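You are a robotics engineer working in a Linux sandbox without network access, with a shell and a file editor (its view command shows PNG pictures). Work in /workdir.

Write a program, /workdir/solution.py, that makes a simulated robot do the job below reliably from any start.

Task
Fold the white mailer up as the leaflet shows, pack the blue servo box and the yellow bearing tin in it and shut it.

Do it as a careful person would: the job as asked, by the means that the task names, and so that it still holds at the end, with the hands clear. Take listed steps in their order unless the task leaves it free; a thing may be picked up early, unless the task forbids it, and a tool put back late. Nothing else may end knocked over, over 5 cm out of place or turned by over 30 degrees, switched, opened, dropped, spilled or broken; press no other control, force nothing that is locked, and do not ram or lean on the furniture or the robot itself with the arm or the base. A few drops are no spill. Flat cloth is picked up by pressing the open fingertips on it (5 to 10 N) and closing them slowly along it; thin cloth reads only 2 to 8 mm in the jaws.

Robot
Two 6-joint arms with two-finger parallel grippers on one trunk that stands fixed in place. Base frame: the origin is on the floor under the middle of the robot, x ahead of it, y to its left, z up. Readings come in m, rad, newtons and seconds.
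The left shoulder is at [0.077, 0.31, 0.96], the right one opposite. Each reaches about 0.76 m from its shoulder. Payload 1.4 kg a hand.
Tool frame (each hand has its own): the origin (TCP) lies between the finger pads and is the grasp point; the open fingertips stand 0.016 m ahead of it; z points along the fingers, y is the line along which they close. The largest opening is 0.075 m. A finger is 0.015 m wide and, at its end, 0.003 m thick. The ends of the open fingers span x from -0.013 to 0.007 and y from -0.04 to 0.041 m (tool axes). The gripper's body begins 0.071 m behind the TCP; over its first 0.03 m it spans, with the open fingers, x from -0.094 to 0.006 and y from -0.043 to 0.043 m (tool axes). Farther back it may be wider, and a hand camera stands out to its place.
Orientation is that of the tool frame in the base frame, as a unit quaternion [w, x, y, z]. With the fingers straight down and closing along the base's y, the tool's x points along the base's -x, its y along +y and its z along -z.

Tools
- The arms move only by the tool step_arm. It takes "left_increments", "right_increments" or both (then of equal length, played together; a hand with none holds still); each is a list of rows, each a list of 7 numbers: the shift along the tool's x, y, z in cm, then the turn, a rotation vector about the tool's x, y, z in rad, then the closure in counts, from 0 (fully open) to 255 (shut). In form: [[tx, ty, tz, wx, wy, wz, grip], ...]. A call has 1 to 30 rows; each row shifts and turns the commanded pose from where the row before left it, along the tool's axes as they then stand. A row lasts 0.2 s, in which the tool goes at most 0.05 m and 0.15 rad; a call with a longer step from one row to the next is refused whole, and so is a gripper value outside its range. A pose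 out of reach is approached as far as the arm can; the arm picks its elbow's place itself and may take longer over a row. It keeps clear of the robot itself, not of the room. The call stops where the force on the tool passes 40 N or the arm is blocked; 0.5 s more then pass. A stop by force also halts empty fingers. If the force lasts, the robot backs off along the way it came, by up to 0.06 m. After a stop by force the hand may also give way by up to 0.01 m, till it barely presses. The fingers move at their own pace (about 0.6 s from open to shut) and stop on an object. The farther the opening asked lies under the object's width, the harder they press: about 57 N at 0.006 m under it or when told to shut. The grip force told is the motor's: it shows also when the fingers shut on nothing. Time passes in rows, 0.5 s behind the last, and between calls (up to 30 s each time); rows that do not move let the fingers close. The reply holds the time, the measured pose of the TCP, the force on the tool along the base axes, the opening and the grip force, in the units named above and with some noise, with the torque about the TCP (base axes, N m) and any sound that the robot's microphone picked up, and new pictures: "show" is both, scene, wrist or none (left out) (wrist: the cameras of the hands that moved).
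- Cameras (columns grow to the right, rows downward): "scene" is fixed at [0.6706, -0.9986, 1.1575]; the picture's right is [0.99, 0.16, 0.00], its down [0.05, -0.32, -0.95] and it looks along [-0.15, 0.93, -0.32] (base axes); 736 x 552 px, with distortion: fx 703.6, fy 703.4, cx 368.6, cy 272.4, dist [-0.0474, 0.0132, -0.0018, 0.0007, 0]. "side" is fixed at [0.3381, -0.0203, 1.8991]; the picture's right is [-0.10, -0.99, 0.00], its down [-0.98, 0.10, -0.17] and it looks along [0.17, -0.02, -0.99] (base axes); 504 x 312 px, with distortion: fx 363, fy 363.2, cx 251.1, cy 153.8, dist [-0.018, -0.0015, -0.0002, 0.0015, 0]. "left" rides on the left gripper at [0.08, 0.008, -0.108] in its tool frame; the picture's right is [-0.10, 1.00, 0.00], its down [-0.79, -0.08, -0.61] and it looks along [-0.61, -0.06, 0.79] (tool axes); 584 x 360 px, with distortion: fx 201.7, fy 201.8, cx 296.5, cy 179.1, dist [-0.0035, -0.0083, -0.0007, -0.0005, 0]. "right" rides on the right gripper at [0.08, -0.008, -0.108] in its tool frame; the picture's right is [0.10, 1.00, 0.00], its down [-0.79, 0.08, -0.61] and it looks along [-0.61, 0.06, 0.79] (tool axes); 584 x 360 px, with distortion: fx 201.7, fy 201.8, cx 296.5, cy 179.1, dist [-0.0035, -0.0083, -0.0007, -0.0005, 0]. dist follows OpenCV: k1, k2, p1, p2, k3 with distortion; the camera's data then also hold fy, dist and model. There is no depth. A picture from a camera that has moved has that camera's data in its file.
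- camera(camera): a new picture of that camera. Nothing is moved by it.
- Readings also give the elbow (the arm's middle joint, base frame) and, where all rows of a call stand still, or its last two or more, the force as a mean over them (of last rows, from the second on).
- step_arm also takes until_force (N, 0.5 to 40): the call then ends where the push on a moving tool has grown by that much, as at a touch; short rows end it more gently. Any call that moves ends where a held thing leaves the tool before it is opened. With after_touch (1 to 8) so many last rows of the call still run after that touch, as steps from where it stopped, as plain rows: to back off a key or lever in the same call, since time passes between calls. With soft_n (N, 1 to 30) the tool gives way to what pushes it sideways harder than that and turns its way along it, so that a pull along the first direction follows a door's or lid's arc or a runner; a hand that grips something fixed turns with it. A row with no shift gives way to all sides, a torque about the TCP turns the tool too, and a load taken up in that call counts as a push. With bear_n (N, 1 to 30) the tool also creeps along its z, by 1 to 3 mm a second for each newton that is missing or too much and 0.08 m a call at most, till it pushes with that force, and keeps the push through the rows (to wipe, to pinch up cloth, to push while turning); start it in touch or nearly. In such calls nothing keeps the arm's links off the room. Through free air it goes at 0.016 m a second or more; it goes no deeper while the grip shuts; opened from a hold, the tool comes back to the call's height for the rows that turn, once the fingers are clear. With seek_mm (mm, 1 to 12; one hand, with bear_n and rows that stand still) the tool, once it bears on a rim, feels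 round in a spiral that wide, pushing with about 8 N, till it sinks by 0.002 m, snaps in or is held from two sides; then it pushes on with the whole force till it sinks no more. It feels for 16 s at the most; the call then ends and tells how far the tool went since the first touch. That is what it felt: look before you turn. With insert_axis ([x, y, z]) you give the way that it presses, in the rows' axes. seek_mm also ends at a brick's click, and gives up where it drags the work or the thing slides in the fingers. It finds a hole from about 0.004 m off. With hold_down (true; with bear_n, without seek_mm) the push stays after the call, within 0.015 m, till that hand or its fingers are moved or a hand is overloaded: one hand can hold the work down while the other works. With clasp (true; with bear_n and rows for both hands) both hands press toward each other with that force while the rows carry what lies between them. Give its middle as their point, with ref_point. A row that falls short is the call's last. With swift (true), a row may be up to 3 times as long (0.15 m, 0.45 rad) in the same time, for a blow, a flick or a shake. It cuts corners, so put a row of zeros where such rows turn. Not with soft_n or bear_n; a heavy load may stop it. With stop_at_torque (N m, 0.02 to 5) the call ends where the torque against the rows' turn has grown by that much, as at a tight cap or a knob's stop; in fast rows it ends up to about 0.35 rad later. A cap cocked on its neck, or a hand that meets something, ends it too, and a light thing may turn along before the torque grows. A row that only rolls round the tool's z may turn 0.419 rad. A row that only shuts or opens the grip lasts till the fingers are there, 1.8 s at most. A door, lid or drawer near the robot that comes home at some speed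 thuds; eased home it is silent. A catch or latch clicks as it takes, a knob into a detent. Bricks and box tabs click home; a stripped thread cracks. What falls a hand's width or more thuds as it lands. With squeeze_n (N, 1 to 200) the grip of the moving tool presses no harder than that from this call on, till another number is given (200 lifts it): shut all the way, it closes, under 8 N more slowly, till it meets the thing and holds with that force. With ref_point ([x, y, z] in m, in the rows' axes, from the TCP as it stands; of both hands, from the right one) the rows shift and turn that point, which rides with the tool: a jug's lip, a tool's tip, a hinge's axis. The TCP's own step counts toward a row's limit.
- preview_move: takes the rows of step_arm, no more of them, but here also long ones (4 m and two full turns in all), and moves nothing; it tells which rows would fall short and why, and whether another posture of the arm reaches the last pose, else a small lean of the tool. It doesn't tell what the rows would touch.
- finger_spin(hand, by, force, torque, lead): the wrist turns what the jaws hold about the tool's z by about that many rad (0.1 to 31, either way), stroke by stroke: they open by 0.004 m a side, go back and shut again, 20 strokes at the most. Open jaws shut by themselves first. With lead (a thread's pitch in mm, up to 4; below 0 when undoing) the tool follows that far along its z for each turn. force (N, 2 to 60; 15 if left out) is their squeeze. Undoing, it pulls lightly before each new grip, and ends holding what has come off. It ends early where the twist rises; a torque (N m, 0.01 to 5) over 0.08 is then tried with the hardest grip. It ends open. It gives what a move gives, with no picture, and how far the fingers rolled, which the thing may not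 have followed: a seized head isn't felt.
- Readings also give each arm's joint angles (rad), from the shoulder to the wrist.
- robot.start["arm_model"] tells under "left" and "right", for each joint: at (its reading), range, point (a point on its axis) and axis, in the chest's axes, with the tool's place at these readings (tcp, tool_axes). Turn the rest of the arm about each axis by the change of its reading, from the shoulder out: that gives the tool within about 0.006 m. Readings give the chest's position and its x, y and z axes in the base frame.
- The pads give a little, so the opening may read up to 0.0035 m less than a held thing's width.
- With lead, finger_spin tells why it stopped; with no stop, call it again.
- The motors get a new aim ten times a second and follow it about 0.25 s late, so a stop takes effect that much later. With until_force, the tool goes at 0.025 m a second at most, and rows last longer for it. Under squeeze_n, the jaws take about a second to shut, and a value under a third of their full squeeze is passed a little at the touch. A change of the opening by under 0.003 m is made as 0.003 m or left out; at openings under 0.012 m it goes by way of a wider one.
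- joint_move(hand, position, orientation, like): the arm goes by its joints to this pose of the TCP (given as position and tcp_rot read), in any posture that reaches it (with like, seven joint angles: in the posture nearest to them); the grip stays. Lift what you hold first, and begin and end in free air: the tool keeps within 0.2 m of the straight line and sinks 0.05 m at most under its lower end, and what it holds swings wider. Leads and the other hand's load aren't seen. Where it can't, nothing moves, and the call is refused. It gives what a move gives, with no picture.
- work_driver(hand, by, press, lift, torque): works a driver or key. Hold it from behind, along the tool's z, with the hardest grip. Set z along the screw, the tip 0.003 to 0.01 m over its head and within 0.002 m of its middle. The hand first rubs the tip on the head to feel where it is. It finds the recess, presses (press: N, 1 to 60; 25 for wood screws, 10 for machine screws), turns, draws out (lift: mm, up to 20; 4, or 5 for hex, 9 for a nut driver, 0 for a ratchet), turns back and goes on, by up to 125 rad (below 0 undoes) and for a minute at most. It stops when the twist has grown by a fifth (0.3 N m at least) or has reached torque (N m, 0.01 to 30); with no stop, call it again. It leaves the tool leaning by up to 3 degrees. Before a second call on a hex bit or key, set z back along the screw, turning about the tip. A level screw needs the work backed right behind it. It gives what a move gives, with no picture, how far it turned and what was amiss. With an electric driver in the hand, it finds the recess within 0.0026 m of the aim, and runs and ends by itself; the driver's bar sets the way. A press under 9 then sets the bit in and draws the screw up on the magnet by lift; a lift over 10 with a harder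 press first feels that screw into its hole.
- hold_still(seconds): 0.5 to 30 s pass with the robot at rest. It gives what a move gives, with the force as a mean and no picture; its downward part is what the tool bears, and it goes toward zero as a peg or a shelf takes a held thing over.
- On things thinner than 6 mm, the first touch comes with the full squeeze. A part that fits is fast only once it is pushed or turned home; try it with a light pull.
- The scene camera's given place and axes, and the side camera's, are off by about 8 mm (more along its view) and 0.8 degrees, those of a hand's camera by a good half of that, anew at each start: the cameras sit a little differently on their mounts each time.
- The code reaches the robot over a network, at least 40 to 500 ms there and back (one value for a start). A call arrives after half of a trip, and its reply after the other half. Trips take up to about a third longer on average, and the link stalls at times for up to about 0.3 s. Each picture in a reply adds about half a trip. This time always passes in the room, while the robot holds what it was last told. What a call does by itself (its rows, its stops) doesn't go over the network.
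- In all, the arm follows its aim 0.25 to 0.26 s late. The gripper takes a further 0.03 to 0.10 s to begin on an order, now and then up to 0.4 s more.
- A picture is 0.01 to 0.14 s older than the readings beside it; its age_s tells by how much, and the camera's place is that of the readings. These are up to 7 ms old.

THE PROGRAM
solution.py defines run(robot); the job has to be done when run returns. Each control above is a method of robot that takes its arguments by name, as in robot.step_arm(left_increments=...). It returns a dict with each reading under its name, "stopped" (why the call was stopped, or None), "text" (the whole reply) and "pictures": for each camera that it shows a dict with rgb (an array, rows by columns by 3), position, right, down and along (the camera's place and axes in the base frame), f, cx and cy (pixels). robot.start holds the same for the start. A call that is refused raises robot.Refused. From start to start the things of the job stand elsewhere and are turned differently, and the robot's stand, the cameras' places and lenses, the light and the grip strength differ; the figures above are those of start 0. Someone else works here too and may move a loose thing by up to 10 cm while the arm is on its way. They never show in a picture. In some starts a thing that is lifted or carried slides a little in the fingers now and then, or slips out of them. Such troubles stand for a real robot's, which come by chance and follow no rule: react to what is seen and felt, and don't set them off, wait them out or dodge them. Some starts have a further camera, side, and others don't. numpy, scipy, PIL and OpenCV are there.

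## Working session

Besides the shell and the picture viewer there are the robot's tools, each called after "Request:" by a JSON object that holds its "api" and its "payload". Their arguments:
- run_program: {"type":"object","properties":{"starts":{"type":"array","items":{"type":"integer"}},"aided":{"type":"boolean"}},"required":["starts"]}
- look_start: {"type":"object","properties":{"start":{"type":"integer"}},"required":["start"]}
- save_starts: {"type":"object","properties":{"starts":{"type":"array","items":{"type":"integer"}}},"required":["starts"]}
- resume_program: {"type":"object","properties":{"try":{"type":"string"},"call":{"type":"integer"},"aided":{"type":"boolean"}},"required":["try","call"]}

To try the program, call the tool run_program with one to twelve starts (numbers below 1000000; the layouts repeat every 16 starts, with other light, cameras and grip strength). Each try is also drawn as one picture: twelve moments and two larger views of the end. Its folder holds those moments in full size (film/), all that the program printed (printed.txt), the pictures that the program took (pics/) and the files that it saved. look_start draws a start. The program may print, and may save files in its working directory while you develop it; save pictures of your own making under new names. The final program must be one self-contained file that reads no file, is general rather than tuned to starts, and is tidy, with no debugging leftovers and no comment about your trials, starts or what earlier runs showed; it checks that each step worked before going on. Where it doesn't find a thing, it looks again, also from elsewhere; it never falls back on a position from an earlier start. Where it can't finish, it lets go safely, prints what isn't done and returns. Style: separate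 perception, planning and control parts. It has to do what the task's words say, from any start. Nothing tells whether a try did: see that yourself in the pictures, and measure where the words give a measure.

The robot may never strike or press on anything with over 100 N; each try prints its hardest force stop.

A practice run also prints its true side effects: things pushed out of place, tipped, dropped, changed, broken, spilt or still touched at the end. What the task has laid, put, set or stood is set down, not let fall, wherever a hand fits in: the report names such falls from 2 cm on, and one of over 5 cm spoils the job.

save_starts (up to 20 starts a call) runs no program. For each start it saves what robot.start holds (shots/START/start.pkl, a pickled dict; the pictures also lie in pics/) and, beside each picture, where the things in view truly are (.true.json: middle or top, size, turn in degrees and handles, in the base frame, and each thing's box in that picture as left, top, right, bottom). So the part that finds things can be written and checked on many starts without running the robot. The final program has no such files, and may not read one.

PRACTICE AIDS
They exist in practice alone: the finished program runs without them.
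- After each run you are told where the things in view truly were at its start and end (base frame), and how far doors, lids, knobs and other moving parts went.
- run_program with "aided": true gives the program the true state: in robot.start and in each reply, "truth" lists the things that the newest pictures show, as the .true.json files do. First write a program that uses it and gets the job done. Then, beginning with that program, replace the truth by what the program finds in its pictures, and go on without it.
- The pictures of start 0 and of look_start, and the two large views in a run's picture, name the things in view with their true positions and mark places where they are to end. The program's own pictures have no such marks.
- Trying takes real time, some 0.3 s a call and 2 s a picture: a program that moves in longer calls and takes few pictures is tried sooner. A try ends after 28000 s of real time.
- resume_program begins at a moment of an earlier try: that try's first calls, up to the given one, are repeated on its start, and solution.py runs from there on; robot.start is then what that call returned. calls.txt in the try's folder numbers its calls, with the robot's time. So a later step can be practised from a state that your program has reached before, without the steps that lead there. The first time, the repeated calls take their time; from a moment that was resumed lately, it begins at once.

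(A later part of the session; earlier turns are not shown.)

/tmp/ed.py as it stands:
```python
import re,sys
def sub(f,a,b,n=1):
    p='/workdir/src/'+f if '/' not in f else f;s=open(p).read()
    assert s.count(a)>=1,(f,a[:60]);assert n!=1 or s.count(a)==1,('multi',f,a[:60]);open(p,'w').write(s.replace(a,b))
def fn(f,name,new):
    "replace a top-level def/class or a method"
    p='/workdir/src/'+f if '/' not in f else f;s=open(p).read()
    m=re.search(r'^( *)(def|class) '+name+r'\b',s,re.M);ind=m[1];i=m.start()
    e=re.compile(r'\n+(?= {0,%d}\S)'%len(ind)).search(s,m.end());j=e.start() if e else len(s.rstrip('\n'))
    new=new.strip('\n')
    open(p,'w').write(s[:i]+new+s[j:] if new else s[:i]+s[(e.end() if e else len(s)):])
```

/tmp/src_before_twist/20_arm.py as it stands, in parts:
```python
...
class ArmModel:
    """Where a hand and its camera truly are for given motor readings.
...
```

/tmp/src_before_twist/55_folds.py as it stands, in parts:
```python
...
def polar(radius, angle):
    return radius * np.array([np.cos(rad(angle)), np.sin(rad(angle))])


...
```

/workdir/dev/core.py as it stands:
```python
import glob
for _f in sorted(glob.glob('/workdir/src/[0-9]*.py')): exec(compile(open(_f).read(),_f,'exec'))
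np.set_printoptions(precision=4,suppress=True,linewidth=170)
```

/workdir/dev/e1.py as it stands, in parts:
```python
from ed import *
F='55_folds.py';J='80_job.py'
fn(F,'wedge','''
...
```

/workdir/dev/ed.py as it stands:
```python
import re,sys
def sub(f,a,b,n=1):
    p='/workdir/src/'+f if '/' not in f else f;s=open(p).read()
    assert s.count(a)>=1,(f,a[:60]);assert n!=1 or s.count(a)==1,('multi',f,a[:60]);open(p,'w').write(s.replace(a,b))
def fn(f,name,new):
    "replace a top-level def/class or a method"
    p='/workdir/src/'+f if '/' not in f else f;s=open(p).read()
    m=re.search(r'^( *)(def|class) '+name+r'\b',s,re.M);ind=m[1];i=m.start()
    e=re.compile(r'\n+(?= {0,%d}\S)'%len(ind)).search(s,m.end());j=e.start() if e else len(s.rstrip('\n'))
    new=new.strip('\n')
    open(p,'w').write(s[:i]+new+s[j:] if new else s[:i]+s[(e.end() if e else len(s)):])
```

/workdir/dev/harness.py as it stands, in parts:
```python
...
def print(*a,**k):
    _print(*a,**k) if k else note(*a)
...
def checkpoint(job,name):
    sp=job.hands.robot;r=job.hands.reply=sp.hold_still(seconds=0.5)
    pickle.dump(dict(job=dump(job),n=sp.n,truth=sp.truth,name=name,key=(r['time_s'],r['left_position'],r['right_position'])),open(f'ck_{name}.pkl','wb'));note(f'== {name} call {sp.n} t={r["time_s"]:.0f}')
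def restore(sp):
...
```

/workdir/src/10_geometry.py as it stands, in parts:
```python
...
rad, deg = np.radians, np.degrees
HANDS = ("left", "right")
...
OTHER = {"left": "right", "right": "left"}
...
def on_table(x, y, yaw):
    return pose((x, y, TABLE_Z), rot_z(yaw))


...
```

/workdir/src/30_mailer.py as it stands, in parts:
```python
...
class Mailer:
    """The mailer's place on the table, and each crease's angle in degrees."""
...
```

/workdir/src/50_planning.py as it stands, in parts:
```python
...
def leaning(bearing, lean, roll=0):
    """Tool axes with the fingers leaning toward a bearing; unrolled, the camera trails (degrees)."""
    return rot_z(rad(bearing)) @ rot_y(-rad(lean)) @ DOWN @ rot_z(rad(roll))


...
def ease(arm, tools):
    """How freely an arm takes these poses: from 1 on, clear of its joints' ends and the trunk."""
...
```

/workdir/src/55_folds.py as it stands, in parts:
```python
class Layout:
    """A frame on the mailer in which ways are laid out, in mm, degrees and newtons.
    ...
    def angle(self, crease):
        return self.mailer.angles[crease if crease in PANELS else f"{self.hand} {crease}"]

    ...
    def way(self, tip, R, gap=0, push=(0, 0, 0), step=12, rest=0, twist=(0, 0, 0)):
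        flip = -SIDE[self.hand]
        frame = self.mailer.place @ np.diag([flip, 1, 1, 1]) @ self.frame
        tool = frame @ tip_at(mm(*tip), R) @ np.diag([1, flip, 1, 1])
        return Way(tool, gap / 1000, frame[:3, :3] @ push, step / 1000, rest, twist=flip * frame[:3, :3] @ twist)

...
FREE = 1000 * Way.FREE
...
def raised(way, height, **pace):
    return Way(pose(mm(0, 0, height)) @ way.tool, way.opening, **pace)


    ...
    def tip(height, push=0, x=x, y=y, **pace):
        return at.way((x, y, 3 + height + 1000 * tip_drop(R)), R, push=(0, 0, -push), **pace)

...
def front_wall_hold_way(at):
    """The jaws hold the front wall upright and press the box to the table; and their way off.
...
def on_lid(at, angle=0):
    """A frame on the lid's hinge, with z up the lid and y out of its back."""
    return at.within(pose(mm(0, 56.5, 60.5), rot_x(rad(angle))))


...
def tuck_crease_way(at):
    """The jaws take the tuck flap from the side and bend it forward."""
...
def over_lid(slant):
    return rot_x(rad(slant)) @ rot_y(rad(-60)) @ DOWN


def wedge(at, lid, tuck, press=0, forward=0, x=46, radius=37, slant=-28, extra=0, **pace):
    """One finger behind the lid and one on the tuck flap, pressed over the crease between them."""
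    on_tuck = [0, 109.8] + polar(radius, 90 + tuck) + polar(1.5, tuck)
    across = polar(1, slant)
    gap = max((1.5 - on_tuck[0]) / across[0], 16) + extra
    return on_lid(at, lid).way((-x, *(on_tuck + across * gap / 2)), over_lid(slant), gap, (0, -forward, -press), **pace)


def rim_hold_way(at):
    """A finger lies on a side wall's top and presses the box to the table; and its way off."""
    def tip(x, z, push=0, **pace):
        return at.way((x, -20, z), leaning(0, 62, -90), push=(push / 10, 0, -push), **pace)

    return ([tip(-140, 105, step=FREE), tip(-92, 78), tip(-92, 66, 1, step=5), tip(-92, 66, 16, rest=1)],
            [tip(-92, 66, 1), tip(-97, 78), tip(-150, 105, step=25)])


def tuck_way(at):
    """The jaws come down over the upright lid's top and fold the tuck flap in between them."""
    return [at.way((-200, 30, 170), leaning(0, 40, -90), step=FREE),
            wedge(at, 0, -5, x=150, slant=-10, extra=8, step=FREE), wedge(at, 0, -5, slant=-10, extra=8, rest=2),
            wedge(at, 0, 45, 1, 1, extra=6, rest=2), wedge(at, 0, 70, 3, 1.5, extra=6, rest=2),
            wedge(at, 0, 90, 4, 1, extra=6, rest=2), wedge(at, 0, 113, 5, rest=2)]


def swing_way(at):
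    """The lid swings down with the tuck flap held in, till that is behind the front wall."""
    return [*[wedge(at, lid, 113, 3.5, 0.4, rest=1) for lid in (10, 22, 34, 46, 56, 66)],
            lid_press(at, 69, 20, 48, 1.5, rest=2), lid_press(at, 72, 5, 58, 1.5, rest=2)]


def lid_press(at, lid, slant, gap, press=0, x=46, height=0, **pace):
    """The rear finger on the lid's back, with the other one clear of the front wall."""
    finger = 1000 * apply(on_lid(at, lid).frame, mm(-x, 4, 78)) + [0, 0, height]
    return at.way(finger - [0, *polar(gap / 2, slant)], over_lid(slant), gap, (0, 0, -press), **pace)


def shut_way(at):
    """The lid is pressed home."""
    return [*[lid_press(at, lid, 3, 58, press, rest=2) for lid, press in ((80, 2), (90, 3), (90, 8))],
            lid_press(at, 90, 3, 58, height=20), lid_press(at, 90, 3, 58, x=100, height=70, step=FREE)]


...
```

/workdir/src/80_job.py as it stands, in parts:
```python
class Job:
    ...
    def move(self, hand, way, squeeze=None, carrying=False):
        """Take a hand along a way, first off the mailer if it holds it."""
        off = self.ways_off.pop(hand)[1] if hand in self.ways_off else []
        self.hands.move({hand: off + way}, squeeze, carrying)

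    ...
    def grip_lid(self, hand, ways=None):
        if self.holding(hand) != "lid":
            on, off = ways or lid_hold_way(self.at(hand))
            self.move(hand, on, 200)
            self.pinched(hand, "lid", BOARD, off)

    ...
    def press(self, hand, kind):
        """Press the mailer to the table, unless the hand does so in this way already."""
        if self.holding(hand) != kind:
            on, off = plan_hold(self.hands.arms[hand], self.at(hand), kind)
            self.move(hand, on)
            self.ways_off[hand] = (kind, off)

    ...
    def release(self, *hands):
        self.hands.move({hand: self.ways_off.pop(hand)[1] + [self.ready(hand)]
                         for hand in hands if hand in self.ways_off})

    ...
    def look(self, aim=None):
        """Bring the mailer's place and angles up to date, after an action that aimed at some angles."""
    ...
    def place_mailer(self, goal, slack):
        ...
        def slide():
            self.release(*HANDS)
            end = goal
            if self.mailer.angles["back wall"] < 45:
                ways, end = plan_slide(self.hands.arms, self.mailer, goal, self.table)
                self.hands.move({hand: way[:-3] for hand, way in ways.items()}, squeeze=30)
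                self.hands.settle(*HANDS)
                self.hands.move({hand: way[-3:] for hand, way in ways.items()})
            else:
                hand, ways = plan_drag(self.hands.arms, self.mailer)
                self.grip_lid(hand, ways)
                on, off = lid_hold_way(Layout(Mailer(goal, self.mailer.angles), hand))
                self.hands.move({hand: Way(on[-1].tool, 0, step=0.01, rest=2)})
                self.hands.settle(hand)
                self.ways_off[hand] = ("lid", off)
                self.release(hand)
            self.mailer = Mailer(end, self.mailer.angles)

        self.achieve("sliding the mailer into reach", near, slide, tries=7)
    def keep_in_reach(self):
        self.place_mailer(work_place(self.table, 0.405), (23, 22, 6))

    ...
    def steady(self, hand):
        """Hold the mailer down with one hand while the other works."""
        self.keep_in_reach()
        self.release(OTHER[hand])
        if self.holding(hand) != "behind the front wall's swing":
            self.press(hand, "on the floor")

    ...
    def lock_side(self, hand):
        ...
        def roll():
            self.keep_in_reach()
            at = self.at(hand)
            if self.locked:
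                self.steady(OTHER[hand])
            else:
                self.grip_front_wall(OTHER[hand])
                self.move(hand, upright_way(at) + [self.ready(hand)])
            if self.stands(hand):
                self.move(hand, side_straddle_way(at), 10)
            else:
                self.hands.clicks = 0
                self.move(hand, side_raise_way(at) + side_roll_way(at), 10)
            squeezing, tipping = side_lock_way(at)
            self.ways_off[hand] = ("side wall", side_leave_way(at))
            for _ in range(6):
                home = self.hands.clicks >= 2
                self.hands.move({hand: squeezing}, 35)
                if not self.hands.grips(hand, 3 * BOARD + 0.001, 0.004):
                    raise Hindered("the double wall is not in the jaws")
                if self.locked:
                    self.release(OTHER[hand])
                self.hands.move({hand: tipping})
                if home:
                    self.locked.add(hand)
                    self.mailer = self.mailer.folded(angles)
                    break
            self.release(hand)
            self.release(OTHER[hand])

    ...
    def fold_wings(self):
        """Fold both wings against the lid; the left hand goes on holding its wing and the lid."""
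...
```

Request:
{"api": "resume_program", "payload": {"try": "126_start29", "call": 253, "aided": true}}

```text
start 29: the program ran to its end; ended at 929 s after 18 calls; force stops 0; side effects: none; picture: runs/128_start29/film.png
truly, at the start (base frame, m): white mailer middle [0.317, -0.038, 0.741], turned -121.0 degrees; blue servo box middle [0.408, 0.28, 0.75], turned 88.0 degrees; white mailer inside top [0.321, -0.04, 0.743], turned -121.0 degrees; yellow bearing tin middle [0.461, -0.342, 0.748], turned 95.0 degrees; white mailer left front ear middle [0.307, 0.109, 0.741], turned to -0.0 degrees (shut 90.0, open 0.0); white mailer left outer wall middle [0.384, 0.072, 0.741], turned to -0.0 degrees (shut 90.0, open 0.0); white mailer left wall top middle [0.401, 0.1, 0.741], turned to 0.0 degrees (shut 90.0, open 0.0); white mailer left inner wall middle [0.418, 0.127, 0.741], turned to 0.0 degrees (shut 90.0, open 0.0); white mailer front wall middle [0.244, 0.007, 0.741], turned to 0.0 degrees (shut 90.0, open 0.0); white mailer left back ear middle [0.452, 0.021, 0.741], turned to 0.0 degrees (shut 90.0, open 0.0); white mailer back wall middle [0.391, -0.082, 0.741], turned to -0.0 degrees (shut 90.0, open 0.0); white mailer right front ear middle [0.183, -0.096, 0.741], turned to -0.0 degrees (shut 90.0, open 0.0); white mailer left lid wing middle [0.52, -0.034, 0.741], turned to 0.0 degrees (shut 90.0, open 0.0); white mailer right outer wall middle [0.251, -0.147, 0.741], turned to -0.0 degrees (shut 90.0, open 0.0); white mailer lid middle [0.463, -0.126, 0.741], turned to -0.0 degrees (shut 90.0, open 0.0); white mailer right back ear middle [0.328, -0.184, 0.741], turned to 0.0 degrees (shut 90.0, open 0.0)
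truly, at the end (base frame, m): white mailer middle [0.429, 0.002, 0.741], turned -94.0 degrees; blue servo box middle [0.404, 0.414, 0.75], turned -161.0 degrees; white mailer inside top [0.433, 0.002, 0.743], turned -94.0 degrees; yellow bearing tin middle [0.453, -0.421, 0.748], turned 77.0 degrees; white mailer right inner wall middle [0.421, -0.126, 0.817], turned to 21.9 degrees (shut 90.0, open 0.0); white mailer right wall top middle [0.42, -0.138, 0.787], turned to 46.2 degrees (shut 90.0, open 0.0); white mailer left lid wing middle [0.491, 0.107, 0.856], turned to 9.3 degrees (shut 90.0, open 0.0); white mailer right lid wing middle [0.481, -0.11, 0.856], turned to 0.2 degrees (shut 90.0, open 0.0); white mailer left wall top middle [0.435, 0.097, 0.801], turned to 81.4 degrees (shut 90.0, open 0.0); white mailer right outer wall middle [0.422, -0.117, 0.762], turned to 44.7 degrees (shut 90.0, open 0.0); white mailer left outer wall middle [0.435, 0.1, 0.771], turned to 89.6 degrees (shut 90.0, open 0.0); white mailer right front ear middle [0.391, -0.093, 0.77], turned to 85.0 degrees (shut 90.0, open 0.0); white mailer left inner wall middle [0.435, 0.093, 0.773], turned to 97.8 degrees (shut 90.0, open 0.0); white mailer right back ear middle [0.455, -0.097, 0.77], turned to 84.3 degrees (shut 90.0, open 0.0); white mailer lid middle [0.488, -0.002, 0.855], turned to 0.9 degrees (shut 90.0, open 0.0); white mailer tuck flap middle [0.49, -0.002, 0.936], turned to -0.0 degrees (shut 90.0, open 0.0)
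truly, parts that move: white mailer left front ear turns from 90 (shut) to 0 (open) degrees: -0 at the start, -0 to 89.6 on the way, 89.5 at the end; white mailer left outer wall turns from 90 (shut) to 0 (open) degrees: -0 at the start, -0 to 90 on the way, 89.6 at the end; white mailer left wall top turns from 90 (shut) to 0 (open) degrees: 0 at the start, 0 to 84.2 on the way, 81.4 at the end; white mailer left inner wall turns from 90 (shut) to 0 (open) degrees: 0 at the start, 0 to 111.2 on the way, 97.8 at the end; white mailer front wall turns from 90 (shut) to 0 (open) degrees: 0 at the start, 0 to 88.9 on the way, 88.9 at the end; white mailer left back ear turns from 90 (shut) to 0 (open) degrees: 0 at the start, 0 to 89.6 on the way, 89.5 at the end; white mailer back wall turns from 90 (shut) to 0 (open) degrees: -0 at the start, -0 to 88.1 on the way, 88.1 at the end; white mailer right front ear turns from 90 (shut) to 0 (open) degrees: -0 at the start, -0 to 85 on the way, 85 at the end
```

```bash
cd /workdir/dev; ./lg 128_start29 1 150 | head -50
```

```text
resumed /workdir/runs/126_start29/ck_sides.pkl 0.0004
 254 grip_front_wall l[-188 -32 139] w0/42 F3 r[45 -57 29] w2/55 F15 FW=88 LFE=85 @430,1,-94
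 256 roll l[-188 -31 138] w0/41 F3 r[45 -57 29] w2/55 F16 BW=85
 259 roll l[-89 -22 13] w26/0 F3 r[45 -58 29] w2/55 F15 LFE=89 LBE=89 LOW=89 LWT=84 LIW=78
 260 roll l[-96 -22 14] w9/33 F4 r[45 -58 29] w2/54 F15 LWT=69 LIW=111
 #261 the left forearm leant on something, up to 7 N heard: click, click
 261 roll l[-94 -24 13] w17/0 F4 r[45 -58 29] w2/55 F16 LWT=80 LIW=99
 262 roll l[-97 -24 12] w9/35 F2 r[45 -58 29] w2/55 F14
 #263 the left forearm leant on something, up to 5 N
 263 roll l[-93 -23 13] w17/0 F2 r[46 -57 29] w2/55 F15 @429,2,-94
 264 release l[-188 -29 140] w0/32 F6 r[46 -57 29] w2/55 F15 BW=88
 265 release l[-188 -29 140] w0/31 F3 r[193 -27 138] w0/0 F3
LOOK 270 [0] q0.28 @424,6,-93
== left call 271 t=929
END FW=89 BW=88 LFE=90 LBE=90 LLW=9 LOW=90 LWT=81 LIW=98 RFE=85 RBE=84 ROW=45 RWT=46 RIW=22 @429,2,-94 calls 271 real 161 from 03:14:13
```

```bash
cd /workdir/dev; grep -l "leant" ../runs/1[12]*/log.txt | head -20; grep -h -A1 "leant" ../runs/1[12]*/log.txt | cut -c1-110 | head -40; cat > e_.py <<'EOF'
from ed import *
sub('80_job.py','''                if self.locked:
                    self.release(OTHER[hand])
                self.hands.move({hand: tipping})''','''                self.release(OTHER[hand])
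                self.hands.move({hand: tipping})''')
sub('80_job.py','''            self.release(hand)
            self.release(OTHER[hand])
''','''            self.release(hand)
''')
EOF
python3 e_.py; ./seg 126_start30 pack END 170
```

```text
../runs/128_start29/log.txt
  #261 the left forearm leant on something, up to 7 N heard: click, click
 261 roll l[-94 -24  13] w17/0 F4 r[ 45 -58  29] w2/55 F16 LWT=80 LIW=99 @430,1,-94
--
  #263 the left forearm leant on something, up to 5 N
 263 roll l[-93 -23  13] w17/0 F2 r[ 46 -57  29] w2/55 F15  @429,2,-94
## 126_start30
 318 grip_lid l[-63 57 121] w2/58 F3 BW=90 LLW=3 @392,14,-86
 321 crease_tuck r[179 34 201] w30/0 F5 TF=36 @393,13,-86
LOOK 325 [36] q0.32 TF=36 @405,-4,-89
 326 grip_wing r[125 85 117] w16/0 F4 @393,13,-86
 328 grip_wing r[47 54 117] w8/25 F3 l[-62 58 121] w2/58 F1 RLW=172 @390,14,-86
 329 grip_wing l[-128 84 121] w17/0 F2 LLW=10 @391,15,-88
 331 grip_wing l[-50 54 119] w8/14 F2 r[46 53 117] w8/24 F1 LLW=172 @394,13,-87
 332 release r[186 -37 137] w8/0 F3 RLW=103 @397,10,-84
LOOK 336 [37] q0.34 LLW=174 RLW=103 @408,-9,-87
 338 tuck_in r[45 39 150] w41/2 F5 L=4 TF=116 @398,10,-85
 339 tuck_in r[45 38 150] w41/2 F6
 340 release l[-189 -30 141] w23/0 F4 LLW=104
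 341 press l[-91 -24 66] w0/16 F18 LWT=93 LIW=88
 #342 row 9 (right hand): the held thing left the tool
 344 tuck_in r[48 -35 88] w59/1 F4 L=68 TF=77 @395,12,-85
 345 release l[-188 -26 136] w0/16 F1
 346 tuck_in r[104 -46 128] w59/0 F3 FW=91 L=47 TF=61 @395,10,-85
LOOK 351 [38] q0.40 L=47 TF=59 LLW=105 @404,-9,-88 ERR LIW:87>98
", line 2327, in close
```

```bash
cd /workdir/dev; cat > x.py <<'EOF'
CFG.update(verbose=True)
def main(sp):
    job,name=restore(sp);CFG['job']=job;self=job
    self.keep_in_reach()
    self.grip_lid("left")
    self.move("right", tuck_crease_way(self.at("right")), 200)
    self.look({"tuck flap": 36})
    self.fold_wings()
    checkpoint(job,'wings')
    at=self.at('right')
    self.move("right", tuck_way(at), 10)
    self.move("right", [wedge(at, 0, 113, 3, rest=1)])
    self.release("left")
    self.press("left", "on the rim")
    checkpoint(job,'wedged')
    CFG.update(fine=('main',),pics=('scene',))
    self.move("right", swing_way(at))
    CFG.update(fine=())
    self.release("left")
    self.move("right", shut_way(at))
    self.look({"lid": 90, "tuck flap": 88})
    checkpoint(job,'closed')
EOF
./mk dev/x.py
```

```text
(no output)
```

Request:
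{"api": "resume_program", "payload": {"try": "126_start30", "call": 317, "aided": true}}

```text
start 30: the program ran to its end; ended at 1218 s after 51 calls; force stops 0; side effects: none; picture: runs/129_start30/film.png
truly, at the start (base frame, m): white mailer middle [0.395, -0.116, 0.741], turned -108.0 degrees; blue servo box middle [0.403, 0.227, 0.75], turned 86.0 degrees; white mailer inside top [0.399, -0.117, 0.743], turned -108.0 degrees; yellow bearing tin middle [0.445, -0.33, 0.748], turned -106.0 degrees; white mailer left front ear middle [0.351, 0.025, 0.741], turned to -0.0 degrees (shut 90.0, open 0.0); white mailer left wall top middle [0.444, 0.037, 0.741], turned to 0.0 degrees (shut 90.0, open 0.0); white mailer left outer wall middle [0.434, 0.006, 0.741], turned to -0.0 degrees (shut 90.0, open 0.0); white mailer left inner wall middle [0.454, 0.068, 0.741], turned to 0.0 degrees (shut 90.0, open 0.0); white mailer right outer wall middle [0.355, -0.237, 0.741], turned to -0.0 degrees (shut 90.0, open 0.0); white mailer front wall middle [0.313, -0.089, 0.741], turned to 0.0 degrees (shut 90.0, open 0.0); white mailer right wall top middle [0.345, -0.269, 0.741], turned to 0.0 degrees (shut 90.0, open 0.0); white mailer right front ear middle [0.277, -0.203, 0.741], turned to -0.0 degrees (shut 90.0, open 0.0); white mailer right inner wall middle [0.335, -0.299, 0.741], turned to 0.0 degrees (shut 90.0, open 0.0); white mailer right back ear middle [0.438, -0.256, 0.741], turned to 0.0 degrees (shut 90.0, open 0.0); white mailer left back ear middle [0.512, -0.028, 0.741], turned to 0.0 degrees (shut 90.0, open 0.0); white mailer back wall middle [0.477, -0.142, 0.741], turned to -0.0 degrees (shut 90.0, open 0.0)
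truly, at the end (base frame, m): white mailer middle [0.397, 0.009, 0.741], turned -84.0 degrees; white mailer right wall top middle [0.407, -0.086, 0.801], turned to 84.7 degrees (shut 90.0, open 0.0); white mailer left wall top middle [0.388, 0.104, 0.801], turned to 88.2 degrees (shut 90.0, open 0.0); white mailer right outer wall middle [0.407, -0.089, 0.771], turned to 89.5 degrees (shut 90.0, open 0.0); white mailer left outer wall middle [0.387, 0.107, 0.771], turned to 89.5 degrees (shut 90.0, open 0.0); white mailer right inner wall middle [0.406, -0.082, 0.772], turned to 94.5 degrees (shut 90.0, open 0.0); white mailer left inner wall middle [0.388, 0.1, 0.772], turned to 91.1 degrees (shut 90.0, open 0.0); white mailer left lid wing middle [0.39, 0.091, 0.777], turned to 103.3 degrees (shut 90.0, open 0.0); white mailer lid middle [0.398, 0.009, 0.798], turned to 91.3 degrees (shut 90.0, open 0.0); white mailer front wall middle [0.341, 0.003, 0.771], turned to 89.3 degrees (shut 90.0, open 0.0); white mailer back wall middle [0.453, 0.015, 0.771], turned to 91.1 degrees (shut 90.0, open 0.0); mailer leaflet middle [0.818, -0.048, 0.873], turned -93.0 degrees
truly, parts that move: white mailer left front ear turns from 90 (shut) to 0 (open) degrees: -0 at the start, -18.3 to 92.5 on the way, 89.5 at the end; white mailer left wall top turns from 90 (shut) to 0 (open) degrees: 0 at the start, -0.1 to 89.5 on the way, 88.2 at the end; white mailer left outer wall turns from 90 (shut) to 0 (open) degrees: -0 at the start, -0.1 to 90.7 on the way, 89.5 at the end; white mailer left inner wall turns from 90 (shut) to 0 (open) degrees: 0 at the start, -0.4 to 110.5 on the way, 91.1 at the end; white mailer right outer wall turns from 90 (shut) to 0 (open) degrees: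 -0 at the start, -0.1 to 89.9 on the way, 89.5 at the end; white mailer front wall turns from 90 (shut) to 0 (open) degrees: 0 at the start, 0 to 141.3 on the way, 89.3 at the end; white mailer right wall top turns from 90 (shut) to 0 (open) degrees: 0 at the start, -0.2 to 97.8 on the way, 84.7 at the end; white mailer right front ear turns from 90 (shut) to 0 (open) degrees: -0 at the start, -18.3 to 90.4 on the way, 89.5 at the end
```

```bash
cd /workdir/dev; ./lg 129_start30 1 150 | head -50
```

```text
resumed /workdir/runs/126_start30/ck_pack.pkl 0.0004
 318 grip_lid l[-63 57 120] w2/58 F3 LLW=3 @393,14,-86
 321 main r[180 35 201] w30/0 F4 TF=36 @393,13,-86
LOOK 325 [0] q0.32 TF=33 @405,-4,-89
 326 grip_wing r[124 85 117] w16/0 F2 @393,13,-86
 328 grip_wing r[47 53 118] w8/38 F2 l[-62 57 121] w2/58 F2 RLW=172 @391,14,-86
 329 grip_wing l[-127 84 121] w17/0 F5 LLW=10 @392,15,-88
 331 grip_wing l[-50 53 119] w8/14 F1 r[45 53 117] w8/36 F1 LLW=172 @393,12,-87
 332 release r[186 -35 137] w18/0 F1 RLW=103 @396,10,-84
LOOK 336 [1] q0.36 LLW=175 RLW=103 @407,-9,-87
== wings call 337 t=1153
 #339 row 18 (right hand): the held thing left the tool
 340 main r[46 42 151] w41/1 F6 TF=116 @396,9,-84
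 341 main r[45 40 150] w41/1 F6 @397,9,-84
 342 release l[-191 -24 140] w19/0 F1 L=3 LLW=108
 343 press l[-93 -21 66] w0/25 F18 LWT=89 LIW=92
== wedged call 344 t=1178
 345 main r[45 23 144] w41/4 F7 g[45 25 143] L=13
 347 main r[45 6 136] w41/4 F6 g[45 8 135] L=25
 349 main r[45 -9 123] w41/3 F5 g[45 -6 123] L=37
 351 main r[46 -20 107] w41/4 F4 g[45 -18 109] L=50
 353 main r[46 -27 91] w41/4 F5 g[45 -25 95] L=61
 355 main r[46 -31 75] w41/4 F3 g[45 -30 81] L=71
 357 main r[44 -31 85] w46/3 F1 g[45 -38 84] L=66 TF=107 LLW=103
 359 main r[44 -33 90] w58/1 F5 g[45 -46 86] TF=104
 361 release l[-190 -26 140] w0/25 F1
 362 main r[102 -51 127] w58/0 F3 L=91 TF=88
LOOK 367 [10] q0.38 L=89 TF=89 @408,-8,-87 ERR LLW:103>174
== closed call 368 t=1218
END FW=89 BW=91 L=91 TF=88 LFE=90 LBE=90 LLW=103 LOW=90 LWT=88 LIW=91 RFE=90 RBE=90 RLW=103 ROW=90 RWT=85 RIW=94 @397,9,-84 calls 368 real 272 from 03
```

```bash
cd /workdir; for d in runs/11[89]* runs/12[0-5]* runs/127* runs/128* runs/129*; do echo $d $(grep -o "calls.*" $d/log.txt) $(stat -c %y $d/log.txt | cut -c12-19) $(head -1 $d/log.txt | cut -c1-70); done; uptime; free -m; ps aux --sort=-%cpu | head -5 | cut -c1-150; df -h /workdir | tail -1
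```

```text
runs/118_start19 calls 376 real 113 from 00:47:57 00:49:50 resumed /workdir/runs/117_start19/ck_pack.pkl 0.0011
runs/119_start18 calls 276 real 187 from 01:04:11 01:07:19 resumed /workdir/runs/117_start18/ck_ears.pkl 0.0009
runs/120_start18 calls 305 real 382 from 01:09:04 01:15:26 resumed /workdir/runs/117_start18/ck_ears.pkl 0.0009
runs/121_start19 calls 408 real 366 from 01:16:55 01:23:01 resumed /workdir/runs/117_start19/ck_pack.pkl 0.0011
runs/122_start19 calls 415 real 319 from 01:25:36 01:30:55 resumed /workdir/runs/117_start19/ck_pack.pkl 0.0011
runs/123_start19 calls 452 real 103 from 01:37:40 01:39:23 resumed /workdir/runs/122_start19/ck_closed.pkl 0.0008
runs/124_start19 calls 391 real 99 from 01:43:50 01:45:29 resumed /workdir/runs/122_start19/ck_wings.pkl 0.001
runs/125_start19 calls 410 real 141 from 01:48:25 01:50:46 resumed /workdir/runs/122_start19/ck_wings.pkl 0.001
runs/127_start29 calls 775 real 1383 from 02:47:03 03:10:06 resumed /workdir/runs/126_start29/ck_sides.pkl 0.0004
runs/128_start29 calls 271 real 161 from 03:14:13 03:16:54 resumed /workdir/runs/126_start29/ck_sides.pkl 0.0004
runs/129_start30 calls 368 real 272 from 03:44:13 03:48:45 resumed /workdir/runs/126_start30/ck_pack.pkl 0.0004
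 03:50:13 up 16:30,  0 users,  load average: 0.04, 0.07, 0.02
               total        used        free      shared  buff/cache   available
Mem:            3984         354        3553          13         311        3630
Swap:              0           0           0
USER       PID %CPU %MEM    VSZ   RSS TTY      STAT START   TIME COMMAND
agent    17698  7.4  0.0   5768  3068 ?        S    03:50   0:00 bash /dev/fd/3
root     15480  0.4  0.0      0     0 ?        I    Dec25   0:59 [kdamond.0]
root         1  0.3  0.3  68032 15060 ?        S<Ll Dec25   3:29 /process_api --firecracker-init --addr 0.0.0.0:2024 --max-ws-buffer-size 32768 --bloc
/dev/vda        252G  9.1G   73G  12% /
```

```bash
cd /workdir/dev; tail -7 ../runs/126_start30/calls.txt | cut -c1-100; cat > e_.py <<'EOF'
from ed import *
fn('55_folds.py','wedge','''
def wedge(at, lid, tuck, press=0, forward=0, x=25, radius=37, slant=-28, extra=0, **pace):
    """One finger behind the lid and one on the tuck flap, pressed over the crease between them."""
    on_tuck = [0, 109.8] + polar(radius, 90 + tuck) + polar(1.5, tuck)
    across = polar(1, slant)
    gap = max((1.5 - on_tuck[0]) / across[0], 16) + extra
    return on_lid(at, lid).way((-x, *(on_tuck + across * gap / 2)), over_lid(slant), gap, (0, -forward, -press), **pace)
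''')
fn('55_folds.py','swing_way','''
def half_shut_tuck_way(at):
    """The jaws come down on a lid that has sprung back half way, and fold the tuck flap in again."""
    def jaws(lower, tuck, push=0, **more):
        forward, press = polar(push, tuck)
        return wedge(at, at.angle("lid") + lower, tuck, press, forward, radius=40,
                     slant=np.interp(tuck, (55, 90, 113), (-56, -39, -27)), **more)

    above = jaws(-10, 55, extra=6, rest=1)
    return [at.way((-200, 0, 170), leaning(0, 40, -90), step=FREE), raised(jaws(-10, 55, x=130, extra=6), 25), raised(above, 15), above,
            *[jaws(lower, tuck, push, step=8, rest=2) for lower, tuck, push in (
                (3, 60, 0), (7, 75, 0.7), (6, 90, 1.5), (4, 103, 2.4), (3, 113, 3.5))]]


def swing_way(at, start=0):
    """The lid swings down with the tuck flap held in, till that is behind the front wall."""
    return [*[wedge(at, lid, 113, 4, 0.4, rest=1) for lid in (10, 22, 34, 46, 56, 64) if lid > start],
            lid_press(at, 74, 15, 46, 2.5, rest=1), lid_press(at, 78, 5, 58, 2.5, rest=1)]
''')
sub('55_folds.py','def lid_press(at, lid, slant, gap, press=0, x=46,','def lid_press(at, lid, slant, gap, press=0, x=25,')
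sub('55_folds.py','((80, 2), (90, 3), (90, 8))','((82, 2), (90, 3), (90, 8))')
sub('55_folds.py','tip(-92, 66, 16, rest=1)','tip(-92, 66, 19, rest=1)')
EOF
python3 e_.py; cat > x.py <<'EOF'
CFG.update(verbose=True)
def main(sp):
    job,name=restore(sp);CFG['job']=job;self=job
    self.look({"lid":47,"tuck flap":60,"left lid wing":103})
    at=self.at('right')
    self.press("left", "on the rim")
    CFG.update(fine=('main',),pics=('scene',))
    self.move("right", half_shut_tuck_way(at)+swing_way(at,at.angle('lid')+4),10)
    CFG.update(fine=())
    self.release("left")
    self.move("right", shut_way(at))
    self.look({"lid": 90, "tuck flap": 88})
EOF
./mk dev/x.py; cat > t9.py <<'EOF'
from core import *
arms={h:ArmModel(h,np.eye(4)) for h in HANDS}
for x,y,yaw in ((.382,0,-90),(.382,.022,-96),(.382,-.022,-84),(.405,0,-90),(.428,.022,-96),(.428,-.022,-84)):
    m=Mailer(on_table(x,y,rad(yaw)),{'back wall':90,'lid':48});at=Layout(m,'right')
    print(x,y,yaw,*[round(ease(arms['right'],[w]),1) for w in front_wall_hold_way(at)[0]],'|',*[round(ease(arms['right'],[w]),1) for w in half_shut_tuck_way(at)],'|',*[round(ease(arms['right'],[w]),1) for w in tuck_way(at)+swing_way(at)+shut_way(at)])
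EOF
python3 t9.py
```

```text
345 1184.9 s step_arm
346 1188.7 s step_arm
347 1196.5 s step_arm
348 1196.6 s camera
349 1196.8 s camera
350 1197.0 s camera
351 1197.1 s camera
0.382 0 -90 4.3 4.3 4.3 4.5 4.5 | 4.7 5.8 6.2 6.2 5.5 4.7 4.4 4.3 4.1 | 5.3 2.5 6.5 5.3 5.3 5.3 5.3 6.1 7.1 6.2 4.7 3.7 2.8 4.1 4.6 4.7 4.7 4.7 4.7 4.7
0.382 0.022 -96 3.9 4.0 4.0 4.2 4.2 | 3.5 5.7 6.2 6.2 5.1 4.5 4.1 3.8 3.5 | 4.6 6.1 7.3 5.7 5.7 5.7 5.8 6.9 7.0 5.9 4.3 3.0 2.1 3.7 4.3 4.4 4.4 4.4 4.4 4.1
0.382 -0.022 -84 4.4 4.3 4.3 4.6 4.6 | 3.5 1.9 5.8 5.8 5.9 5.0 4.7 4.6 4.4 | 2.7 -2.0 5.2 0.9 1.9 2.5 3.1 5.8 6.3 6.4 5.0 4.0 3.4 4.4 4.8 4.9 4.9 4.9 4.9 5.2
0.405 0 -90 5.2 5.2 5.2 5.5 5.5 | 5.5 5.5 6.2 6.2 6.5 5.6 5.3 5.2 5.1 | 4.6 1.6 6.5 4.3 5.3 5.3 5.3 6.0 7.0 7.1 5.6 4.6 3.7 5.0 5.5 5.6 5.6 5.6 5.6 5.6
0.428 0.022 -96 5.7 5.8 5.8 6.1 6.1 | 5.3 5.8 6.9 6.9 6.9 6.3 5.9 5.6 5.3 | 6.4 5.5 7.1 5.6 5.6 5.6 5.6 6.6 8.0 7.8 6.1 4.8 3.9 5.6 6.2 6.3 6.2 6.2 6.2 5.9
0.428 -0.022 -84 6.3 6.2 6.2 6.4 6.4 | 1.9 0.3 5.8 5.8 6.5 6.8 6.5 6.4 6.3 | 0.4 -6.0 1.8 -4.0 -3.6 -2.4 -1.1 4.9 6.2 6.8 6.9 5.9 5.2 6.2 6.7 6.8 6.7 6.7 6.7 6.1
```

Request:
{"api": "resume_program", "payload": {"try": "126_start30", "call": 351, "aided": true}}

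```text
start 30: the program ran to its end; ended at 1255 s after 40 calls; force stops 0; side effects: none; picture: runs/130_start30/film.png
truly, at the start (base frame, m): white mailer middle [0.395, -0.116, 0.741], turned -108.0 degrees; blue servo box middle [0.403, 0.227, 0.75], turned 86.0 degrees; white mailer inside top [0.399, -0.117, 0.743], turned -108.0 degrees; yellow bearing tin middle [0.445, -0.33, 0.748], turned -106.0 degrees; white mailer left front ear middle [0.351, 0.025, 0.741], turned to -0.0 degrees (shut 90.0, open 0.0); white mailer left wall top middle [0.444, 0.037, 0.741], turned to 0.0 degrees (shut 90.0, open 0.0); white mailer left outer wall middle [0.434, 0.006, 0.741], turned to -0.0 degrees (shut 90.0, open 0.0); white mailer left inner wall middle [0.454, 0.068, 0.741], turned to 0.0 degrees (shut 90.0, open 0.0); white mailer right outer wall middle [0.355, -0.237, 0.741], turned to -0.0 degrees (shut 90.0, open 0.0); white mailer front wall middle [0.313, -0.089, 0.741], turned to 0.0 degrees (shut 90.0, open 0.0); white mailer right wall top middle [0.345, -0.269, 0.741], turned to 0.0 degrees (shut 90.0, open 0.0); white mailer right front ear middle [0.277, -0.203, 0.741], turned to -0.0 degrees (shut 90.0, open 0.0); white mailer right inner wall middle [0.335, -0.299, 0.741], turned to 0.0 degrees (shut 90.0, open 0.0); white mailer right back ear middle [0.438, -0.256, 0.741], turned to 0.0 degrees (shut 90.0, open 0.0); white mailer left back ear middle [0.512, -0.028, 0.741], turned to 0.0 degrees (shut 90.0, open 0.0); white mailer back wall middle [0.477, -0.142, 0.741], turned to -0.0 degrees (shut 90.0, open 0.0)
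truly, at the end (base frame, m): white mailer middle [0.412, 0.009, 0.741], turned -78.0 degrees; blue servo box middle [0.401, 0.045, 0.753], turned -166.0 degrees; white mailer inside top [0.416, 0.01, 0.743], turned -78.0 degrees; yellow bearing tin middle [0.404, -0.03, 0.751], turned -114.0 degrees; white mailer left wall top middle [0.391, 0.102, 0.8], turned to 92.6 degrees (shut 90.0, open 0.0); white mailer left lid wing middle [0.392, 0.089, 0.817], turned to 103.2 degrees (shut 90.0, open 0.0); white mailer right lid wing middle [0.427, -0.072, 0.817], turned to 102.8 degrees (shut 90.0, open 0.0); white mailer right wall top middle [0.432, -0.084, 0.801], turned to 84.7 degrees (shut 90.0, open 0.0); white mailer left outer wall middle [0.391, 0.105, 0.771], turned to 89.5 degrees (shut 90.0, open 0.0); white mailer left inner wall middle [0.392, 0.098, 0.771], turned to 86.7 degrees (shut 90.0, open 0.0); white mailer right outer wall middle [0.433, -0.087, 0.771], turned to 89.6 degrees (shut 90.0, open 0.0); white mailer right inner wall middle [0.431, -0.08, 0.772], turned to 94.6 degrees (shut 90.0, open 0.0); white mailer tuck flap middle [0.356, -0.003, 0.859], turned to 55.5 degrees (shut 90.0, open 0.0); white mailer lid middle [0.423, 0.011, 0.834], turned to 51.5 degrees (shut 90.0, open 0.0); white mailer front wall middle [0.357, -0.003, 0.771], turned to 91.0 degrees (shut 90.0, open 0.0); white mailer back wall middle [0.466, 0.021, 0.771], turned to 91.3 degrees (shut 90.0, open 0.0)
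truly, parts that move: white mailer left front ear turns from 90 (shut) to 0 (open) degrees: -0 at the start, -0 to -0 on the way, -0 at the end; white mailer left wall top turns from 90 (shut) to 0 (open) degrees: 0 at the start, 0 to 93.8 on the way, 92.6 at the end; white mailer left outer wall turns from 90 (shut) to 0 (open) degrees: -0 at the start, -0 to 90.5 on the way, 89.5 at the end; white mailer left inner wall turns from 90 (shut) to 0 (open) degrees: 0 at the start, 0 to 97.5 on the way, 86.7 at the end; white mailer right outer wall turns from 90 (shut) to 0 (open) degrees: -0 at the start, -0 to 89.6 on the way, 89.6 at the end; white mailer front wall turns from 90 (shut) to 0 (open) degrees: 0 at the start, 0 to 91.3 on the way, 91 at the end; white mailer right wall top turns from 90 (shut) to 0 (open) degrees: 0 at the start, 0 to 84.8 on the way, 84.7 at the end; white mailer right front ear turns from 90 (shut) to 0 (open) degrees: -0 at the start, -0 to -0 on the way, -0 at the end
```

```bash
cd /workdir/dev; ./lg 130_start30 1 150 | head -50
```

```text
resumed /workdir/runs/129_start30/ck_closed.pkl 0.028
LOOK 373 [0] q0.35 L=46 TF=60 LLW=107 @405,-9,-87 ERR LIW:87>98
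 374 press l[-93 -17 67] w0/15 F26 @395,10,-85
 375 main r[200 1 168] w0/39 F3 g[200 2 170] @395,9,-85
 377 main r[132 -16 159] w66/0 F1 g[129 -16 164]
 379 main r[27 -16 146] w66/0 F4 g[24 -17 154]
 381 main r[26 -16 133] w66/0 F2 g[24 -17 139]
 383 main r[26 -33 114] w60/0 F4 g[24 -35 119] L=54
 385 main r[27 -36 100] w56/0 F2 g[24 -35 106] L=62 TF=73
 387 main r[27 -33 95] w53/1 F1 g[24 -29 104] TF=85
 389 main r[28 -29 94] w49/1 F1 g[24 -24 103] TF=97
 391 main r[27 -33 92] w44/6 F8 g[24 -19 103] L=65 @397,9,-84
 #393 row 3 (right hand): the held thing left the tool
 394 main r[28 -44 87] w41/0 F3 g[23 -27 95] L=71 TF=86 @411,13,-79
 396 main r[31 -45 79] w41/0 F3 g[22 -47 84] L=75 @413,14,-78
 398 main r[27 -56 75] w46/0 F4 g[20 -60 80] L=80 TF=68
 400 main r[25 -64 74] w58/0 F3 g[20 -69 78] L=84
 402 release l[-192 -22 137] w0/16 F2
 403 main r[91 -77 132] w58/0 F3 L=52 TF=56 @412,9,-78
LOOK 408 [14] q0.35 TF=54 @422,-10,-81 ERR LIW:87>98
END FW=91 BW=91 L=52 TF=56 LFE=90 LBE=90 LLW=103 LOW=90 LWT=93 LIW=87 RFE=90 RBE=90 RLW=103 ROW=90 RWT=85 RIW=95 @412,9,-78 calls 408 real 113 from 03
```

```bash
cd /workdir; sed -n 1,135p src/20_arm.py; cat src/70_survey.py
```

```text
# ======================================================================================
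# Arm model
# ======================================================================================

DOWN = np.diag([-1.0, 1.0, -1.0])
JOINT_LOW = np.array([-2.583, -1.536, 0.39, -1.536, 0.035, -2.059])
JOINT_HIGH = np.array([3.019, 2.059, 3.054, 1.536, 3.107, 2.059])
JOINT_STIFFNESS = np.array([80.0, 80.0, 80.0, 10.0, 10.0, 10.0])
JOINT_FLEX = np.array([0.002, 0.002, 0.001, 0.008, 0.01, 0.008])
JOINT_FRICTION = rad(np.array([0.25, 0.65, 0.45, 0.4, 0.35, 0.35]))
UPPER_ARM, FOREARM, FOREARM_BEND = 0.264, np.hypot(0.245, 0.06), np.arctan2(0.06, 0.245)
WRIST_LINK = 0.074
WRIST_TO_TCP = mm(44, 0, 166.3)
TIP = mm(0, 0, 16)
OPENING = 0.075


def arm_root(hand):
    return np.array([0.06, -0.3 * SIDE[hand], 0.96])


def arm_chain(hand, q):
    """The TCP's pose, and a point on and the direction of each joint's axis."""
    s, root = SIDE[hand], arm_root(hand)
    R1 = rot_z(s * q[0])
    shoulder = root + 0.02 * R1[:, 0]
    elbow = shoulder + UPPER_ARM * (R1 @ rot_y(q[1]))[:, 2]
    wrist = elbow + FOREARM * (R1 @ rot_y(q[1] + q[2] - FOREARM_BEND))[:, 2]
    R4 = R1 @ rot_y(q[1] + q[2] + q[3] - np.pi)
    centre = wrist - WRIST_LINK * R4[:, 2]
    R5 = R4 @ rot_x(-s * (q[4] - np.pi / 2))
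    R = R5 @ rot_z(-s * q[5]) @ DOWN
    points = np.array([root, shoulder, elbow, wrist, centre, centre])
    axes = np.array([[0, 0, s], R1[:, 1], R1[:, 1], R1[:, 1], -s * R4[:, 0], -s * R5[:, 2]])
    return pose(centre + R @ WRIST_TO_TCP, R), points, axes


def forward(hand, q):
    return arm_chain(hand, q)[0]


def backward(hand, T):
    """Joint angles for a pose of the TCP; beyond reach the arm is stretched toward it."""
    s = SIDE[hand]
    centre = T[:3, 3] - T[:3, :3] @ WRIST_TO_TCP - arm_root(hand)
    swing = np.arctan2(centre[1], centre[0])
    M = rot_z(-swing) @ T[:3, :3] @ DOWN
    pitch, roll = np.arctan2(M[0, 2], M[2, 2]), np.arctan2(M[1, 0], M[1, 1])
    lean = -np.arcsin(np.clip(M[1, 2], -1, 1))
    r = np.hypot(centre[0], centre[1]) - 0.02 + WRIST_LINK * np.sin(pitch)
    z = centre[2] + WRIST_LINK * np.cos(pitch)
    cosine = (r * r + z * z - UPPER_ARM**2 - FOREARM**2) / (2 * UPPER_ARM * FOREARM)
    bend = np.arccos(np.clip(cosine, -1, 1))
    q2 = np.arctan2(r, z) - np.arctan2(FOREARM * np.sin(bend), UPPER_ARM + FOREARM * np.cos(bend))
    q3 = bend + FOREARM_BEND
    return np.array([s * swing, q2, q3, pitch + np.pi - q2 - q3, np.pi / 2 - s * lean, -s * roll])


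def joint_room(q):
    """The least distance of any joint from its end."""
    return min((q - JOINT_LOW).min(), (JOINT_HIGH - q).min())


def joint_load(hand, q, force, torque):
    """The joint torques that exert a force with the fingertips, and a torque about them."""
    tool, points, axes = arm_chain(hand, q)
    return np.cross(axes, apply(tool, TIP) - points) @ force + axes @ torque


def weight_load(hand, q):
    """The joint torques from the arm's own weight."""
    T, points, axes = arm_chain(hand, q)
    masses = np.array([1.47, 0.98, 0.47, 0.4, 0.6])
    centres = np.array([(points[1] + points[2]) / 2, (points[2] + points[3]) / 2,
                        0.3 * points[3] + 0.7 * points[4],
                        points[4] + 0.03 * T[:3, 2], points[4] + 0.09 * T[:3, 2]])
    borne = np.arange(1, 6)[None, :] >= np.arange(6)[:, None]
    moment = ((centres[None] - points[:, None]) * (borne * masses)[..., None]).sum(1)
    return 9.81 * (axes[:, 1] * moment[:, 0] - axes[:, 0] * moment[:, 1])


class ArmModel:
    """Where a hand and its camera truly are for given motor readings.

    The errors are rows of six: joint offsets, sag per newton metre, gain, the play in
    the gears, the place of the arm's root, and the camera's seat on the hand.
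    """

    SPREAD = np.array([[0.03] * 6,
                       [0.001, 0.002, 0.002, 0.015, 0.015, 0.001],
                       [0.006] * 6,
                       [0.002, 0.001, 0.001, 0.001, 0.001, 0.001],
                       [0.004] * 3 + [0.004] * 3,
                       [0.007] * 3 + [0.008] * 3])
    MIDDLE = np.array([0.6, 1.0, 1.3, 0.9, np.pi / 2, 0.0])

    def __init__(self, hand, seat):
        self.hand, self.seat = hand, seat
        self.errors = np.zeros((6, 6))

    def _joint_error(self, q, heading, load=None):
        offset, sag, gain, play = self.errors[:4]
        load = weight_load(self.hand, q) if load is None else load
        return offset + sag * load + gain * (q - self.MIDDLE) + play * heading

    def _root(self):
        root = pose(arm_root(self.hand))
        return root @ nudge(self.errors[4]) @ inverse(root)

    def tool(self, q, heading=0.0, load=None):
        return self._root() @ forward(self.hand, q + self._joint_error(q, heading, load))

    def camera_in_tool(self):
        return pose(self.errors[5, :3]) @ self.seat @ pose(R=rot_exp(self.errors[5, 3:]))

    def joints(self, T, heading=0.0):
        """The motor readings at which the TCP truly has this pose."""
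        wanted = backward(self.hand, inverse(self._root()) @ T)
        q = wanted - self.errors[0]
        return wanted - self._joint_error(q, heading)

    def within_reach(self, T):
        """The pose itself or, past a joint's end, the nearest one with the fingertips in place."""
        q, low, high = self.joints(T), JOINT_LOW + 0.02, JOINT_HIGH - 0.02
        if joint_room(q) > 0.02:
            return T

        def misfit(q):
            near = self.tool(q)
            return np.concatenate([30 * (apply(near, TIP) - apply(T, TIP)), rot_log(near[:3, :3].T @ T[:3, :3])])

        start = np.clip(q, low + 0.001, high - 0.001)
        return self.tool(least_squares(misfit, start, bounds=(low, high), max_nfev=15).x)


def park_pose(hand):
    return pose((0.25, -0.40 * SIDE[hand], 0.96), DOWN)


def lookout_pose(hand):
    return pose((0.44, -0.33 * SIDE[hand], 0.98), leaning(0, 15))


def survey_poses(arm, blank, count, start):
    """Varied poses from which a hand's camera sees the blank, each reachable from the last."""
    chance = np.random.default_rng(0)
    middle = apply(blank, mm(0, 30, 0))
    poses, last = [], start
    for _ in range(20000):
        p = middle + [chance.uniform(-0.13, 0.08), chance.uniform(-0.13, 0.13), chance.uniform(0.06, 0.16)]
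        bearing = np.arctan2(*(p - arm_root(arm.hand))[1::-1])
        lean, swing = chance.uniform(-45, 20), chance.uniform(-45, 45)
        roll = chance.uniform(20, 95) * (-1)**len(poses)
        tool = pose(p, rot_z(bearing) @ rot_y(rad(lean)) @ rot_x(rad(swing)) @ rot_z(rad(roll)) @ DOWN)
        eye, sight = apply(tool, mm(80, 0, -108)), tool[:3, :3] @ [-0.45, 0, 0.89]
        spot = eye + sight * (TABLE_Z - eye[2]) / min(sight[2], -0.1)
        low = apply(tool, [mm(-95, -70, -55), mm(-95, 70, -55), mm(100, 0, -110)])[:, 2].min()
        if sight[2] > -0.7 or np.linalg.norm(spot - middle) > 0.08 or low < TABLE_Z + 0.06 or p[0] > 0.52:
            continue
        if ease(arm, [blend(last, tool, t) for t in np.linspace(1, 0.1, 10)]) > 1:
            poses.append(tool)
            last = tool
            if len(poses) == count:
                break
    return poses


def sight_blank(hands):
    """The flat blank's rough place, and the room's cameras' pictures and sightings of it."""
    views = {name: hands.look(name) for name in hands.cameras if name not in HANDS}
    blank, match = search_blank(views.values())
    if match < 0.2:
        blank, match = search_blank([*views.values(), *map(hands.look, HANDS)])
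    if match < 0.2:
        raise Hindered("no camera shows it")
    sightings = {name: Sighting(view, search_blank([view], blank)[0]) for name, view in views.items()}
    return blank, views, {name: seen for name, seen in sightings.items() if seen.count}


def has_moved(views, before, after):
    """Whether the blank lies elsewhere in the pictures of the room's cameras."""
    shifts = [np.linalg.norm(views[name].project(RIM, before[name].camera) - views[name].project(RIM, after[name].camera), axis=1).mean()
              for name in before if name in after]
    return max(shifts, default=0) > 1.2


def look_round(hands, hand, blank):
    """Pictures of the blank from many poses of one hand, with the joints' readings and headings."""
    shots, lags = [], []
    hover = pose((0.33, -0.2 * SIDE[hand], 0.9), DOWN)
    hands.move({hand: hover})
    for tool in survey_poses(hands.arms[hand], blank, 8, hover):
        hands.move({hand: Way(tool, rest=1)})
        shots.append((hands.look(hand), hands.joints(hand), hands.heading[hand].copy()))
        lags.append((backward(hand, hands.command[hand]) - hands.joints(hand)) * hands.heading[hand])
    hands.friction[hand] = (np.median(lags, 0) + JOINT_FRICTION) / 2
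    hands.move({hand: [hover, park_pose(hand)]})
    return shots


def survey(hands):
    """Find the flat blank and learn from it where hands and cameras truly are.

    Returns the blank's place and all the pictures taken, with their true poses.
    """
    hands.move({hand: Way(park_pose(hand), OPENING) for hand in HANDS})
    blank, views, sightings = sight_blank(hands)
    places, records, fingertips, shots = [blank], [], {}, {}
    for hand in HANDS:
        for _ in range(3):
            shots[hand], before = look_round(hands, hand, places[-1]), sightings
            blank, views, sightings = sight_blank(hands)
            if not has_moved(views, before, sightings):
                break
            places.append(blank)
        for view, q, heading in shots[hand]:
            seen = Sighting(view, search_blank([view], places[-1])[0])
            if seen.count:
                records.append((hand, q, heading, seen, len(places) - 1))
        pixels = find_fingertips([view for view, *_ in shots[hand]], hands.arms[hand].seat)
        if pixels is not None:
            fingertips[hand] = (shots[hand][0][0], pixels)
    places, misfits = calibrate(hands.arms, records, fingertips, places)
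    hands.recalibrated()
    for hand in HANDS:
        if sum(record[0] == hand and misfit < 7 for record, misfit in zip(records, misfits)) < 4:
            raise Hindered(f"the {hand} hand's pictures of it disagree")
    for name, seen in sightings.items():
        hands.fixed[name] = views[name].pose = places[-1] @ seen.camera
    for hand, arm in hands.arms.items():
        for view, q, heading in shots[hand]:
            view.pose = arm.tool(q, heading) @ arm.camera_in_tool()
    pictures = [view for hand in HANDS for view, *_ in shots[hand]] + [views[name] for name in sightings]
    return places[-1], pictures + [hands.look(hand) for hand in HANDS]
```

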